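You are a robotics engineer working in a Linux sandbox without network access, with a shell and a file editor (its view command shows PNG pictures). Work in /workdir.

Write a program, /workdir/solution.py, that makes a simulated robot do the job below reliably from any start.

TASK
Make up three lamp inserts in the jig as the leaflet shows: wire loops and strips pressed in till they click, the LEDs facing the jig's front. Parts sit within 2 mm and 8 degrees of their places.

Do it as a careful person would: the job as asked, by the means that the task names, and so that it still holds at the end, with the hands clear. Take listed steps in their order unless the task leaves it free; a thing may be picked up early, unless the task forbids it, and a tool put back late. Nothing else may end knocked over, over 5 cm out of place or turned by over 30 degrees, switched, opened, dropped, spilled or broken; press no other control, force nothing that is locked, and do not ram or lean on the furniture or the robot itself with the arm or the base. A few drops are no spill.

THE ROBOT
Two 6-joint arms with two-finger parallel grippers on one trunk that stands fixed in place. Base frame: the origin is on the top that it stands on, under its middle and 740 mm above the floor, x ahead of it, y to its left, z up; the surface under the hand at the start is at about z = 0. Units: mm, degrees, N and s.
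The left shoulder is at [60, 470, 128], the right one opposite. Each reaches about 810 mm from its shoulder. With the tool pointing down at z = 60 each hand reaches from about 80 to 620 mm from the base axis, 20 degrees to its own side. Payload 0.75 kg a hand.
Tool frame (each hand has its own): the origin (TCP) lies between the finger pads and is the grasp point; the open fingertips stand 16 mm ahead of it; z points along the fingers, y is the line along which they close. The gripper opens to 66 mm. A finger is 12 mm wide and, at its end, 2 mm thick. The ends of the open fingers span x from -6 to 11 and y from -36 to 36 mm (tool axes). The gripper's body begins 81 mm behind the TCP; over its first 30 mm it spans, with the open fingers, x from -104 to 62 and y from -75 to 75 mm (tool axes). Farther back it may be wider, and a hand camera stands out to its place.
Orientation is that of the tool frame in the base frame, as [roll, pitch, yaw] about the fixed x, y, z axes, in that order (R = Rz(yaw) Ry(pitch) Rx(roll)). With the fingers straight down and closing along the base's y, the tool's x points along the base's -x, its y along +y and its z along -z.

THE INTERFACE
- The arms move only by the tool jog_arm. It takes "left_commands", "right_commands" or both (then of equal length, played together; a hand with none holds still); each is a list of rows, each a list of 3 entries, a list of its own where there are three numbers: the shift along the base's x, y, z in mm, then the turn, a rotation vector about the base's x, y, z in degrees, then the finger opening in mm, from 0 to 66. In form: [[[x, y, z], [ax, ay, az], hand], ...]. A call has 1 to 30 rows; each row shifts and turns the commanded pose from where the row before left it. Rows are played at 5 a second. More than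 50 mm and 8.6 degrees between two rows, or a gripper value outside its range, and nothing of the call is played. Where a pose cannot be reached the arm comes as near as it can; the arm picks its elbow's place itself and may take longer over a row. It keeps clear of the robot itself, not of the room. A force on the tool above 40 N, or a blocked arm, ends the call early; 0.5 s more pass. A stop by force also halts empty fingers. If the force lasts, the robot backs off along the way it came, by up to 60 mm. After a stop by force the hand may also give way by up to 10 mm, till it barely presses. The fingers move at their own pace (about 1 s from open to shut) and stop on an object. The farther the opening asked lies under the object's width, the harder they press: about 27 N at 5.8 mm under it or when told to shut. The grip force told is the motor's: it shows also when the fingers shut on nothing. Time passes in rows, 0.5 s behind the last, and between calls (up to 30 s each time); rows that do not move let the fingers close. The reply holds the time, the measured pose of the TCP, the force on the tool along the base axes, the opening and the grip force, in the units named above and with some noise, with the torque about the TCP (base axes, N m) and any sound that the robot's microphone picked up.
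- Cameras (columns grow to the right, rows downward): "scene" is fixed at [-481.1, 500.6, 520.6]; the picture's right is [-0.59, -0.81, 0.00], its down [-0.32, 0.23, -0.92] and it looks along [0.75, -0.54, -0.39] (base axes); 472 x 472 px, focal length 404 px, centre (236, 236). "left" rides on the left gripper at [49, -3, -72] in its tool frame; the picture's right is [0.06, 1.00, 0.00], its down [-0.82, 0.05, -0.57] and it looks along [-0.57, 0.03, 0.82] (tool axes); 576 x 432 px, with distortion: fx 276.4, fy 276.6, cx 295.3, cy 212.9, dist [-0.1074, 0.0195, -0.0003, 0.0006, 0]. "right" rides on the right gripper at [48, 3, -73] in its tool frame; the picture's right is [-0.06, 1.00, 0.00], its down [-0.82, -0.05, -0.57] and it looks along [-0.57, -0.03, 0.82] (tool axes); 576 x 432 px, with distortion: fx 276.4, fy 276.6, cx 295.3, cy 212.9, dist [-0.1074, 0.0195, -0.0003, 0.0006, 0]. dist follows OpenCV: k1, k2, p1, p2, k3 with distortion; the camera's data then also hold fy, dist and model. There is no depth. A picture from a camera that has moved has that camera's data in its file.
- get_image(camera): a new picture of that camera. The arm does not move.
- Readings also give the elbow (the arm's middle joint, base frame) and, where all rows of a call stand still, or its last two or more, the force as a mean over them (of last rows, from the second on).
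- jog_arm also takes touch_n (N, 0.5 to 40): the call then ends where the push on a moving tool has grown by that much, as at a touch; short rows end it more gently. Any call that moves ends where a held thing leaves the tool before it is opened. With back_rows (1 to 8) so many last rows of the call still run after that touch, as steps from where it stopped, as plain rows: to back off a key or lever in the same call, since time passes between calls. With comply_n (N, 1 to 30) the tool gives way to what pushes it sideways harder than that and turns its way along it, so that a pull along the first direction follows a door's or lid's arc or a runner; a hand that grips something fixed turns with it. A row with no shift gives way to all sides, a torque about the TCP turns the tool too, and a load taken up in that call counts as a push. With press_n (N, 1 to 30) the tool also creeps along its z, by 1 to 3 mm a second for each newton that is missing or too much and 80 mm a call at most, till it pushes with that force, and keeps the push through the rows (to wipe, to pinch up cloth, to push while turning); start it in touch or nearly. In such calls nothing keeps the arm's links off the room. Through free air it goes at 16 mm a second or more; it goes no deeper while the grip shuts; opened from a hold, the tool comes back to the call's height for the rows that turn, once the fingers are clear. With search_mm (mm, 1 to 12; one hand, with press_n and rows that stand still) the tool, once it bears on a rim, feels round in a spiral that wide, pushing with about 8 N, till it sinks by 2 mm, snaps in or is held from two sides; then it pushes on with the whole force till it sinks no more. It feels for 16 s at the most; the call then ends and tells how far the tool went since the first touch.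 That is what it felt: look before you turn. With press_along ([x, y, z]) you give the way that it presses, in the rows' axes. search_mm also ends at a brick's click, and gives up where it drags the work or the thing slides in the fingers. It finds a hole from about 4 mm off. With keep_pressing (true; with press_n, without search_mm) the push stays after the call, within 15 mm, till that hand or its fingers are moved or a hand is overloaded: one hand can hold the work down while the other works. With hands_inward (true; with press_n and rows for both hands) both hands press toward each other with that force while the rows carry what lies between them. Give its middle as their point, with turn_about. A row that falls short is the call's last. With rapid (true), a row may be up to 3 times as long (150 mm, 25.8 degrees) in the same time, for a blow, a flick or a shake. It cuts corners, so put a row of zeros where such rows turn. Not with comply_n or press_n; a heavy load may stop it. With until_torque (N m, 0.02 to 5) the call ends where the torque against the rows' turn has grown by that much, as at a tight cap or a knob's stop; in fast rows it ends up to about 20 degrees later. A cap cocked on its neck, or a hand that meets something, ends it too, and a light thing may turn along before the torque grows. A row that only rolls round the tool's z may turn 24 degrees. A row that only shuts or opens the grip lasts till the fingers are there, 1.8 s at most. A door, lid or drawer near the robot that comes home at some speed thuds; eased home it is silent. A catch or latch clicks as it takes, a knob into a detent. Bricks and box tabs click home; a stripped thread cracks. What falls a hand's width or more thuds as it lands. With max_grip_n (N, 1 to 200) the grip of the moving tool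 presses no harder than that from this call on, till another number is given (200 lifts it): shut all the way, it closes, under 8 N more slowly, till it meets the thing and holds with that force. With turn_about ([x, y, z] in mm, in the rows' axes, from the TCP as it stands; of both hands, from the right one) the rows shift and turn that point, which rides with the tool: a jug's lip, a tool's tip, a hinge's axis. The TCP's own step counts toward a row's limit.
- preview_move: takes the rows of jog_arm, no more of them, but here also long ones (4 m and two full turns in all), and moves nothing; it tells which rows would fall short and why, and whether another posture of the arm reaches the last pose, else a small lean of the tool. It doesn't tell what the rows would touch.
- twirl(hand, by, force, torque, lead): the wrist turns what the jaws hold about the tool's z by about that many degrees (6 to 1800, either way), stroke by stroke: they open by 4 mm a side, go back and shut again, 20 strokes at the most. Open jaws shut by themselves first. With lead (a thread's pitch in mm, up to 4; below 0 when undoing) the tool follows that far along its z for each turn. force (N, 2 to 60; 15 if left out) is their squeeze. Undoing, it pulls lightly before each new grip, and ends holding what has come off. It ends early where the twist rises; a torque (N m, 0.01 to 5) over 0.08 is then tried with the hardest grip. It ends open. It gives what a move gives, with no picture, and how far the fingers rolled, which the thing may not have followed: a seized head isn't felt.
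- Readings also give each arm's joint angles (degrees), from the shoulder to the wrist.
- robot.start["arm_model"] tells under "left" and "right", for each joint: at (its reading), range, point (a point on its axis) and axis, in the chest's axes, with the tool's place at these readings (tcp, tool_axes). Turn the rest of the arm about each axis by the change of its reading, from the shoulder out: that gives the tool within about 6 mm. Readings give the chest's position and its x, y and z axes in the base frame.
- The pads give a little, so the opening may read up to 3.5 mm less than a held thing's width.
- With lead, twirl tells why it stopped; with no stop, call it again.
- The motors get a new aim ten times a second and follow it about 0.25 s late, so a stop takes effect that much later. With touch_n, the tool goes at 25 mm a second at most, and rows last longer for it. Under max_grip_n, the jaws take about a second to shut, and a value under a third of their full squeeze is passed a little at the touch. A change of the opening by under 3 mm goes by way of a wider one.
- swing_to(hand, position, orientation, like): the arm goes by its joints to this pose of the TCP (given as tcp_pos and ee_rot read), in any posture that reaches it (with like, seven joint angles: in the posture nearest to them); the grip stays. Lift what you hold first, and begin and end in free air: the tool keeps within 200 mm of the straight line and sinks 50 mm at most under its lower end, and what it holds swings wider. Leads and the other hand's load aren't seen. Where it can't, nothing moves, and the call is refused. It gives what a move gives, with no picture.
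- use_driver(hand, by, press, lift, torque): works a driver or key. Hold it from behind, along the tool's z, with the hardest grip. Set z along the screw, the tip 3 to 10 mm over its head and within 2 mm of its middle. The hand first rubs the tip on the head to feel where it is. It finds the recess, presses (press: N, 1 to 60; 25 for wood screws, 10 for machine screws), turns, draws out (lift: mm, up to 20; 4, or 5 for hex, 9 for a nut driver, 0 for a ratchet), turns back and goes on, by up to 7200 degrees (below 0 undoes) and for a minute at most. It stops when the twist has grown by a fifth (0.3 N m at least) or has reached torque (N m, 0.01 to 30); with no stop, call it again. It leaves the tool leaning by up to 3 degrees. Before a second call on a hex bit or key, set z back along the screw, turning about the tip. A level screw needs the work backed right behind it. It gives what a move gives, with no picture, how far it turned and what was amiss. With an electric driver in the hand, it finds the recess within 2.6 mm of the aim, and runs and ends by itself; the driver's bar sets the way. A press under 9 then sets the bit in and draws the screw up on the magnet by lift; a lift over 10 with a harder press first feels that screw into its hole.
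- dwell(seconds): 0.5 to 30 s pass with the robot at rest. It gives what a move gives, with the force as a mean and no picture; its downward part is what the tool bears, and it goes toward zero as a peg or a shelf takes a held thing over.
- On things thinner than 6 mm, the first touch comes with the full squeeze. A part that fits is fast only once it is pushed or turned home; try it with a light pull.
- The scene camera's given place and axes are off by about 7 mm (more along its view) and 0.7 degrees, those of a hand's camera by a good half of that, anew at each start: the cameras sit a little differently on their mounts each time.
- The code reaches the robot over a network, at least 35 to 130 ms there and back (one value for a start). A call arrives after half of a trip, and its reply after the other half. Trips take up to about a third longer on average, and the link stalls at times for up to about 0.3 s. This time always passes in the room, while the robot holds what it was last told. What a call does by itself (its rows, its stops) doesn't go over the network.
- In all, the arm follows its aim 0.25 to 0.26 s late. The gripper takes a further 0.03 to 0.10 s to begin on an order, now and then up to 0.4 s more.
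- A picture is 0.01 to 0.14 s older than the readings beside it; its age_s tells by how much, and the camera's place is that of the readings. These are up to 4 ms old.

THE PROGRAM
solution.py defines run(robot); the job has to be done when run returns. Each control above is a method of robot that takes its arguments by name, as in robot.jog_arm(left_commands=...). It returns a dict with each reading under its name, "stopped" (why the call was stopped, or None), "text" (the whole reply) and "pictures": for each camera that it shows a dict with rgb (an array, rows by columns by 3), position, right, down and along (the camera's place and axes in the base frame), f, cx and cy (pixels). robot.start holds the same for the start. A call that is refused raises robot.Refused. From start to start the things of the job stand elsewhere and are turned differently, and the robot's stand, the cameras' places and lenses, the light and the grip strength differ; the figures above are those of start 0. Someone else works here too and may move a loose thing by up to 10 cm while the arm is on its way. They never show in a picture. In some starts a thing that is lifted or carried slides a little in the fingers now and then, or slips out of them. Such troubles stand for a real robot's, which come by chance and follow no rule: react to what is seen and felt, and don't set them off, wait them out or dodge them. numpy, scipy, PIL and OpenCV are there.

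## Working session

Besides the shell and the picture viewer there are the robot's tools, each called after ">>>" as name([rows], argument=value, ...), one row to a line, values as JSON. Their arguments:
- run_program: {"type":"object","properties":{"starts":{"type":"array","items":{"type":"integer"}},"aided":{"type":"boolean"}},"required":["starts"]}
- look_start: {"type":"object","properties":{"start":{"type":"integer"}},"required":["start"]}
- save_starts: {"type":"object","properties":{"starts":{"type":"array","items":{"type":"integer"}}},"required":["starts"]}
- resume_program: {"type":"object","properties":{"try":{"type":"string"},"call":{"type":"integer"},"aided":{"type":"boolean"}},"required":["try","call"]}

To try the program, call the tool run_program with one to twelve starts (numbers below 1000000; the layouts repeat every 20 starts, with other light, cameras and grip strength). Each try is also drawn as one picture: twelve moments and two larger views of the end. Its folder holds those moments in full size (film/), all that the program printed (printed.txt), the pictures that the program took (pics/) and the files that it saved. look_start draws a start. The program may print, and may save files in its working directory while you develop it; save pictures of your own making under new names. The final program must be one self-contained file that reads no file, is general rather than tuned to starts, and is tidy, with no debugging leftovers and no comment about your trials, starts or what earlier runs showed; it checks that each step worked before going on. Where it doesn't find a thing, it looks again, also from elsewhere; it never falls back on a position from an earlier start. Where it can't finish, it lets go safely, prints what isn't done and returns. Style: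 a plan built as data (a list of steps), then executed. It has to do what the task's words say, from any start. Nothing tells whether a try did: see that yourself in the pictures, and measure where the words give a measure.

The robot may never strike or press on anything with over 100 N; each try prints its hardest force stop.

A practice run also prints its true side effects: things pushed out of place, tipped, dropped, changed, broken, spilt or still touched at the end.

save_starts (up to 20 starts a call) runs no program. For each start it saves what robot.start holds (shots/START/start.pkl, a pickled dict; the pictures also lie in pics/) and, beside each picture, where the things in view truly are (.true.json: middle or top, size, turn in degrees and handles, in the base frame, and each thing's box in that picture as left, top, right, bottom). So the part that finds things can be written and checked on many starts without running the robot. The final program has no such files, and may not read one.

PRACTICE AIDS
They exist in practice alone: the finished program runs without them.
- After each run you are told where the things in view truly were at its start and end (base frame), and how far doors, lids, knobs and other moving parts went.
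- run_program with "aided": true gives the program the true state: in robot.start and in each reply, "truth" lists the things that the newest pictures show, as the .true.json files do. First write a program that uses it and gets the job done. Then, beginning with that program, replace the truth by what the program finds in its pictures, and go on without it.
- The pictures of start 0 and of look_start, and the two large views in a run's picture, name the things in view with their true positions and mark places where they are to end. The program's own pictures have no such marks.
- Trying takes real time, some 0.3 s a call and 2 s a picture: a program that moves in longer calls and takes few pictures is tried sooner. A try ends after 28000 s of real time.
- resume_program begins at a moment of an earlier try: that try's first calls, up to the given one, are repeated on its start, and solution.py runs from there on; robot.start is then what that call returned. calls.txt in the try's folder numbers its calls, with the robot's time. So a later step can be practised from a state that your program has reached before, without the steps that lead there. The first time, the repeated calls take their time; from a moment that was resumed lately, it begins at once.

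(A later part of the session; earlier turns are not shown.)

View /workdir/view/a.png

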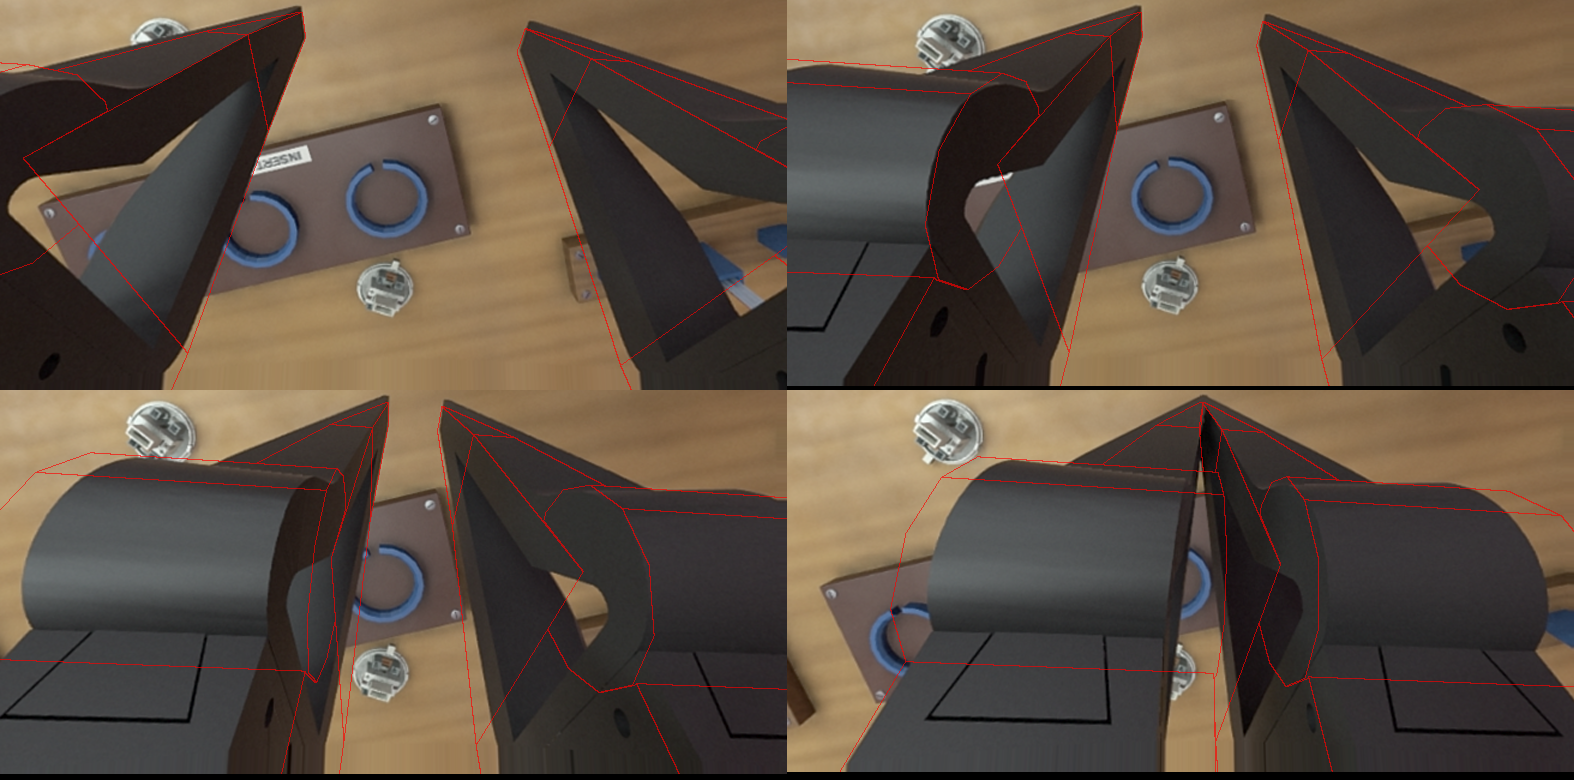

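```bash
cd /workdir; ls -la . src dev view | head -120; wc -l src/* dev/*.py
```

```text
.:
total 48
drwxr-xr-x  9 agent agent 4096 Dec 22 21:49 .
drwxr-xr-x 22 root  root  4096 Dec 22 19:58 ..
drwxr-xr-x  2 agent agent 4096 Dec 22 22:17 dev
drwxr-xr-x  2 agent agent 4096 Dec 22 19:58 pics
drwxr-xr-x  7 agent agent 4096 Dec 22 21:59 runs
drwxr-xr-x 22 agent agent 4096 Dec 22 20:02 shots
-rw-r--r--  1 agent agent 6036 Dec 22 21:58 solution.py
drwxr-xr-x  2 agent agent 4096 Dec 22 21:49 src
drwxr-xr-x  3 agent agent 4096 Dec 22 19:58 start0
-rw-r--r--  1 agent agent 1061 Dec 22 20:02 survey.py
drwxr-xr-x  2 agent agent 4096 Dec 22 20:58 view

dev:
total 228
drwxr-xr-x 2 agent agent   4096 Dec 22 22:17 .
drwxr-xr-x 9 agent agent   4096 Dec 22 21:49 ..
-rw-r--r-- 1 agent agent   2124 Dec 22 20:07 base.py
-rw-r--r-- 1 agent agent   3322 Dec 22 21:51 capposes.pkl
-rw-r--r-- 1 agent agent   1258 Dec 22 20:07 e1.py
-rw-r--r-- 1 agent agent   1910 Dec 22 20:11 e2.py
-rw-r--r-- 1 agent agent   2171 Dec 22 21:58 e3.py
-rw-r--r-- 1 agent agent   6954 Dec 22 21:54 fixposes.pkl
-rw-r--r-- 1 agent agent   1741 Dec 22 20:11 kin.py
-rw-r--r-- 1 agent agent   7087 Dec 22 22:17 models.py
-rw-r--r-- 1 agent agent    278 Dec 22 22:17 mount4.pkl
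-rw-r--r-- 1 agent agent 165122 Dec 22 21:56 obs.pkl
-rw-r--r-- 1 agent agent    748 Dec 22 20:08 show.py
-rw-r--r-- 1 agent agent   4296 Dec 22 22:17 tools.py

src:
total 32
drwxr-xr-x 2 agent agent  4096 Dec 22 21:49 .
drwxr-xr-x 9 agent agent  4096 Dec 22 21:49 ..
-rw-r--r-- 1 agent agent  1305 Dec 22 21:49 a_math.py
-rw-r--r-- 1 agent agent  2606 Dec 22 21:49 b_shapes_core.py
-rw-r--r-- 1 agent agent 12356 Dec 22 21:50 c_vision.py

view:
total 16784
drwxr-xr-x 2 agent agent    4096 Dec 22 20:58 .
drwxr-xr-x 9 agent agent    4096 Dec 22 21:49 ..
-rw-r--r-- 1 agent agent 1313009 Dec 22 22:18 a.png
-rw-r--r-- 1 agent agent 2762697 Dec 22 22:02 b.png
-rw-r--r-- 1 agent agent 2975362 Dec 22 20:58 s0.png
-rw-r--r-- 1 agent agent 2967224 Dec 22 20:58 s1.png
-rw-r--r-- 1 agent agent  214875 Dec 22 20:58 s2.png
-rw-r--r-- 1 agent agent 3452148 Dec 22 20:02 scenes0.png
-rw-r--r-- 1 agent agent 3478584 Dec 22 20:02 scenes1.png
   61 src/a_math.py
   62 src/b_shapes_core.py
  214 src/c_vision.py
   38 dev/base.py
   30 dev/e1.py
   33 dev/e2.py
   43 dev/e3.py
   37 dev/kin.py
  112 dev/models.py
   14 dev/show.py
   64 dev/tools.py
  708 total
```

```bash
cd /workdir; cat src/a_math.py src/b_shapes_core.py src/c_vision.py
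```

```text
import itertools

import cv2
import numpy as np
from scipy.spatial.transform import Rotation

# ---------------------------------------------------------------- poses (4 x 4 matrices; mm and degrees)

X, Y, Z = np.eye(3)


def turn(vector):
    return Rotation.from_rotvec(np.array(vector, float), degrees=True).as_matrix()


def turn_of(matrix):
    return Rotation.from_matrix(matrix[:3, :3]).as_rotvec(degrees=True)


def pose(place=(0, 0, 0), rotation=None):
    result = np.eye(4)
    result[:3, 3] = place
    if rotation is not None:
        result[:3, :3] = rotation
    return result


def flat(x, y, z=0.0, yaw=0.0):
    return pose((x, y, z), turn(Z * yaw))


def nudge(twist):
    return pose(twist[:3], turn(twist[3:]))


def twist_of(matrix):
    return np.r_[matrix[:3, 3], turn_of(matrix)]


def inv(matrix):
    return pose(-matrix[:3, :3].T @ matrix[:3, 3], matrix[:3, :3].T)


def apply(matrix, points):
    return np.asarray(points, float) @ matrix[:3, :3].T + matrix[:3, 3]


def yaw_of(matrix):
    return np.degrees(np.arctan2(matrix[1, 0], matrix[0, 0]))


def norm(vector):
    return float(np.linalg.norm(vector))


def wrap(angle, period=360.0):
    return (angle + period / 2) % period - period / 2


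def spread(*sigmas):
    return np.diag(np.square(np.array(sigmas, float)))


# ---------------------------------------------------------------- shapes of the parts and fixtures

WOOD, WHITE, SHADE, GREY = (165, 130, 82), (190, 190, 182), (135, 128, 122), (118, 126, 124)
DARK, BLACK, COPPER = (62, 64, 60), (24, 22, 22), (120, 76, 45)
BLUE, NAVY, PLATE, BOARD = (55, 80, 125), (26, 42, 72), (78, 58, 54), (100, 75, 46)


def oblong(x0, x1, y0, y1, z):
    return np.array([[x0, y0, z], [x1, y0, z], [x1, y1, z], [x0, y1, z]], float)


def centred(x, y, half_x, half_y, z):
    return oblong(x - half_x, x + half_x, y - half_y, y + half_y, z)


def circle(radius, z, sides=32, start=0.0, end=360.0):
    angles = np.radians(np.linspace(start, end, sides + 1))
    return np.stack([radius * np.cos(angles), radius * np.sin(angles), np.full(sides + 1, float(z))], 1)


class Shape:
    """Quads, anticlockwise from outside, in patches of one colour each."""

    def __init__(self):
        self.quads, self.patch, self.colours = np.zeros((0, 4, 3)), np.zeros(0, int), np.zeros((0, 3))

    @property
    def corners(self):
        return self.quads.reshape(-1, 3)

    def add(self, quads, colour):
        quads = np.reshape(quads, (-1, 4, 3))
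        self.patch = np.r_[self.patch, np.full(len(quads), len(self.colours))]
        self.quads, self.colours = np.concatenate([self.quads, quads]), np.vstack([self.colours, colour])
        return self

    def strip(self, first, second, colour, patches=1):
        """The surface between two lines."""
        for quads in np.array_split(np.stack([first[:-1], first[1:], second[1:], second[:-1]], 1), patches):
            self.add(quads, colour)
        return self

    def sleeve(self, first, second, colour, patches=4):
        """The surface between two closed outlines."""
        return self.strip(np.vstack([first, first[:1]]), np.vstack([second, second[:1]]), colour, patches)

    def block(self, top, foot, colour, side):
        return self.add(top, colour).sleeve(top * [1, 1, 0] + Z * foot, top, side)

    def socket(self, outlines, foot, colour, side, funnel):
        """A post with a funnelled hole, from the outlines of its top, its mouth and its throat."""
        top, mouth, throat = outlines
        self.sleeve(top * [1, 1, 0] + Z * foot, top, side).sleeve(top, mouth, colour, 1)
        return self.sleeve(mouth, throat, funnel).add(throat, DARK)

    def join(self, other, at):
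        self.patch = np.r_[self.patch, other.patch + len(self.colours)]
        self.quads = np.concatenate([self.quads, apply(at, other.quads)])
        self.colours = np.vstack([self.colours, other.colours])
        return self


# ---------------------------------------------------------------- vision: draw a model, match it to a picture

class View:
    """A picture with the lens distortion taken out. `read` is the camera's pose as the robot tells it."""

    def __init__(self, shot):
        rgb = np.sqrt(np.asarray(shot["rgb"], np.float32) / 255)
        margin = 40 if "dist" in shot else 0
        self.f, self.centre = float(shot["f"]), np.array([shot["cx"], shot["cy"]], float) + margin
        lens = np.array([[self.f, 0, shot["cx"]], [0, shot.get("fy", self.f), shot["cy"]], [0, 0, 1]])
        ideal = np.array([[self.f, 0, self.centre[0]], [0, self.f, self.centre[1]], [0, 0, 1]])
        height, width = rgb.shape[:2]
        self.size = np.array([width, height]) + 2 * margin
        u, v = cv2.initUndistortRectifyMap(lens, np.array(shot.get("dist", np.zeros(5)), float), None, ideal,
                                           tuple(int(n) for n in self.size), cv2.CV_32FC1)
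        self.image = cv2.remap(rgb, u, v, cv2.INTER_CUBIC, borderMode=cv2.BORDER_REPLICATE)
        self.usable = (u > 1) & (v > 1) & (u < width - 2) & (v < height - 2)
        axes = np.array([shot["right"], shot["down"], shot["along"]], float).T
        self.read = pose(shot["position"], Rotation.from_matrix(axes).as_matrix())

    def pixels(self, points):
        """Where points given in the camera's frame show."""
        points = np.asarray(points, float)
        return points[..., :2] / np.maximum(points[..., 2:], 1.0) * self.f + self.centre

    def rays(self, pixels):
        plane = (np.asarray(pixels, float) - self.centre) / self.f
        return np.concatenate([plane, np.ones_like(plane[..., :1])], -1)

    def on_level(self, camera, pixels, height):
        """The points at that height which show at these pixels, for a camera at that pose."""
        rays = self.rays(pixels) @ camera[:3, :3].T
        return camera[:3, 3] + rays * (height - camera[2, 3]) / np.minimum(rays[..., 2:], -1e-3)


def rasterise(quads, focal, centre, width, height):
    """The number of the nearest quad at each pixel (-1 for none), and the inverse of its depth."""
    normals = np.cross(quads[:, 2] - quads[:, 0], quads[:, 3] - quads[:, 1])
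    offsets = np.einsum("ij,ij->i", normals, quads[:, 0])
    shown = np.flatnonzero((offsets < -1e-6) & (quads[..., 2].min(1) > 5))
    corners = quads[shown, :, :2] / quads[shown, :, 2:] * focal + centre
    planes = normals[shown] / offsets[shown, None]

    def runs(first, last):
        counts = np.maximum(last - first, 0)
        owner = np.repeat(np.arange(len(counts)), counts)
        return owner, np.arange(counts.sum()) + np.repeat(first - np.cumsum(counts) + counts, counts)

    def whole(values, limit):
        return np.clip(np.ceil(values), 0, limit).astype(int)

    face, row = runs(whole(corners[..., 1].min(1), height), whole(corners[..., 1].max(1), height))
    start, end = corners[face], np.roll(corners, -1, 1)[face]
    above, below = start[..., 1] - row[:, None], end[..., 1] - row[:, None]
    crosses = (above <= 0) != (below <= 0)
    column = start[..., 0] + (end[..., 0] - start[..., 0]) * above / np.where(crosses, above - below, 1)
    span, column = runs(whole(np.where(crosses, column, 1e6).min(1), width),
                        whole(np.where(crosses, column, -1e6).max(1), width))
    slope = planes[face, 0] / focal
    base = planes[face, 1] * (row - centre[1]) / focal + planes[face, 2] - slope * centre[0]
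    keys = ((slope[span] * column + base[span]) * 1e9).astype(np.int64) * 4096 + (shown[face] + 1)[span]
    buffer = np.zeros(width * height, np.int64)
    np.maximum.at(buffer, (row * width)[span] + column, keys)
    buffer = buffer.reshape(height, width)
    return (buffer & 4095) - 1, (buffer >> 12) * 1e-9


def band_pass(stack, blur):
    """Keeps the edges of a stack of pictures, and drops their grain and their smooth shading."""
    fine = cv2.GaussianBlur(stack, (0, 0), blur)
    return (fine - cv2.GaussianBlur(fine, (0, 0), 2.2)).reshape(stack.shape)


class Window:
    """A part of a view, scaled down by `shrink`, in which models are drawn and compared with the picture."""
    FINE = 3

    def __init__(self, view, points, shrink=1.0, margin=9):
        pixels = view.pixels(points)
        low = np.clip(np.floor(pixels.min(0) - margin * shrink), 0, view.size).astype(int)
        high = np.clip(np.ceil(pixels.max(0) + margin * shrink), 0, view.size).astype(int)
        self.width, self.height = (int(n) for n in (high - low) // shrink)
        self.empty = min(self.width, self.height) < 12
        if self.empty:
            return
        self.f, self.centre = view.f / shrink, (view.centre - low) / shrink
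        part = np.s_[low[1]:high[1], low[0]:high[0]]
        image, usable = view.image[part], view.usable[part].astype(np.float32)
        if shrink > 1:
            scale, size = np.eye(2, 3) / shrink, (self.width, self.height)
            image = cv2.warpAffine(cv2.GaussianBlur(image, (0, 0), 0.4 * shrink), scale, size)
            usable = cv2.warpAffine(usable, scale, size)
        self.image = np.ascontiguousarray(image)
        self.edges = band_pass(self.image, 0.6)
        self.usable = cv2.erode(usable, np.ones((5, 5), np.uint8)) > 0.99
        self.blur = float(np.hypot(0.7, 0.9 / shrink))

    def draw(self, bodies):
        """Draws (shape, pose in the camera's frame) pairs: each patch's share of each pixel, and what is in front."""
        quads = np.concatenate([apply(at, shape.quads) for shape, at in bodies])
        firsts = np.cumsum([1] + [len(shape.colours) for shape, _ in bodies])
        patch = np.concatenate([[0]] + [shape.patch + first for (shape, _), first in zip(bodies, firsts)])
        owner = np.concatenate([[-1]] + [np.full(len(shape.patch), n) for n, (shape, _) in enumerate(bodies)])
        colours = np.concatenate([[WOOD]] + [shape.colours for shape, _ in bodies])
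        fine, width, height = self.FINE, self.width, self.height
        quad, nearness = rasterise(quads, self.f * fine, self.centre * fine + (fine - 1) / 2, width * fine, height * fine)
        drawn = patch[quad + 1]
        seen = np.bincount(drawn.ravel(), minlength=len(colours)) > 0
        index = (np.cumsum(seen) - 1)[drawn]
        cell = (np.arange(height * fine) // fine * width)[:, None] + np.arange(width * fine) // fine
        count = int(seen.sum())
        shares = np.bincount((cell * count + index).ravel(), minlength=height * width * count)
        shares = shares.reshape(height, width, count).astype(np.float32) / fine ** 2
        front = cv2.dilate(np.floor(nearness * 1e6) * 64 + owner[quad + 1] + 1, np.ones((2 * fine + 1,) * 2, np.uint8))
        front = front[fine // 2::fine, fine // 2::fine].astype(np.int64)
        return shares, np.sqrt(colours[seen] / 255.0), (front & 63) - 1, (front >> 6) * 1e-6

    def explain(self, shares, colours, weights):
        """Finds the colour of each patch, near its nominal one, that explains the picture's edges best."""
        used = weights > 0
        root = np.sqrt(weights[used])[:, None]
        basis = band_pass(shares, self.blur)[used]
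        weighted, target = basis * root, self.edges[used] * root
        nominal = (shares[used] @ colours).mean(0)
        colours = colours * self.image[used].mean(0) / nominal
        normal = (weighted.T @ weighted).astype(float)
        stiff = np.diag(0.03 * np.diag(normal) + 0.05)
        colours = np.linalg.solve(normal + stiff, weighted.T @ target + stiff @ colours).astype(np.float32)
        return colours, self.edges[used] - basis @ colours

    def motion(self, picture, nearness, mine, at):
        """How the drawn picture's edges change with the six parts of a twist of the body at that pose."""
        row, column = np.nonzero(mine)
        rays = np.stack([(column - self.centre[0]) / self.f, (row - self.centre[1]) / self.f, np.ones(len(row))], 1)
        near = np.maximum(nearness[mine], 1e-4)[:, None]
        lever = rays / near - at[:3, 3]
        moves = np.concatenate([np.broadcast_to(at[:3, :3].T, (len(row), 3, 3)),
                                np.cross(at[:3, :3].T, lever[:, None]) * np.radians(1)], 1)
        flow = (moves[..., :2] - rays[:, None, :2] * moves[..., 2:]) * (near * self.f)[:, None]
        down, right = np.gradient(picture, axis=(0, 1))
        change = np.zeros((self.height, self.width, 3, 6), np.float32)
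        change[mine] = -(right[mine][..., None] * flow[:, None, :, 0] + down[mine][..., None] * flow[:, None, :, 1])
        return band_pass(change.reshape(self.height, self.width, 18), self.blur).reshape(change.shape)


class Match:
    """A body's pose in the camera's frame, its information matrix, and the share of the edges that it explains."""

    def __init__(self, at, information=None, score=0.0, area=0.0):
        self.at, self.score, self.area = at, score, area
        self.information = np.zeros((6, 6)) if information is None else information


def match(view, shape, guess, doubt, shrinks=(2.0, 1.0), around=(), start=None, rounds=7):
    """Fits the pose of a shape to a view, from coarse to fine.

    `doubt` is the covariance of the guess, as a twist in the shape's frame. `around` lists other
    (shape, pose) pairs, which are drawn where they are.
    """
    at, prior, found = guess if start is None else start, np.linalg.inv(doubt), Match(guess)
    for shrink in shrinks:
        window = Window(view, apply(at, shape.corners), shrink)
        if window.empty:
            return Match(guess)
        for _ in range(rounds):
            shares, colours, owner, nearness = window.draw([(shape, at), *around])
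            mine = owner == 0
            used = (cv2.dilate(mine.astype(np.uint8), np.ones((5, 5), np.uint8)) > 0) & window.usable
            if used.sum() < 30:
                return Match(guess)
            weights = used.astype(np.float32)
            _, misfit = window.explain(shares, colours, weights)
            misfit = np.square(misfit).sum(1)
            scale = 2.0 * np.mean(misfit) + 1e-6
            weights[used] = 1 / (1 + misfit / scale)
            colours, misfit = window.explain(shares, colours, weights)
            jacobian = window.motion(shares @ colours, nearness, mine, at)[used].reshape(-1, 6).astype(float)
            weighted = jacobian * np.repeat(weights[used], 3)[:, None] / (scale * 12)
            information = weighted.T @ jacobian
            step = np.linalg.solve(information + prior, weighted.T @ misfit.ravel() - prior @ twist_of(inv(guess) @ at))
            at = at @ nudge(step * 1.25)
            score = 1 - np.square(misfit).sum() / np.square(window.edges[used]).sum()
            found = Match(at, information, float(score), float(used.sum() * shrink ** 2))
            if step @ (information + prior) @ step < 0.3:
                break
    return found


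def slide(view, shape, guess, reach, shrink=2.0, around=()):
    """Slides the drawn shape over the picture by up to `reach` pixels. Gives the best pose and its correlation."""
    window = Window(view, apply(guess, shape.corners), shrink, 6 + reach / shrink)
    if window.empty:
        return guess, -1.0
    shares, colours, owner, _ = window.draw([(shape, guess), *around])
    mine = cv2.dilate((owner == 0).astype(np.uint8), np.ones((3, 3), np.uint8))
    if mine.sum() < 20:
        return guess, -1.0
    left, top, width, height = cv2.boundingRect(mine)
    part = np.s_[top:top + height, left:left + width]
    mask = np.repeat(mine[part][..., None], 3, 2).astype(np.float32)
    pattern = band_pass((shares @ colours).astype(np.float32), 1.0)[part] * mask
    steps = int(reach / shrink)
    picture = band_pass(window.image, 0.9) * window.usable[..., None]
    picture = np.pad(picture, ((steps, steps), (steps, steps), (0, 0)))
    picture = picture[top:top + height + 2 * steps, left:left + width + 2 * steps]
    energy = np.maximum(cv2.matchTemplate(picture * picture, mask, cv2.TM_CCORR), 0)
    power = float(np.square(pattern).sum())
    agreement = cv2.matchTemplate(picture, pattern, cv2.TM_CCORR) / np.sqrt((energy + 0.03 * power) * power + 1e-9)
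    _, best, _, where = cv2.minMaxLoc(agreement)
    middle = apply(guess, shape.corners.mean(0))
    moved = view.rays(view.pixels(middle) + (np.array(where) - steps) * shrink) * middle[2]
    return pose(moved - middle) @ guess, best
```

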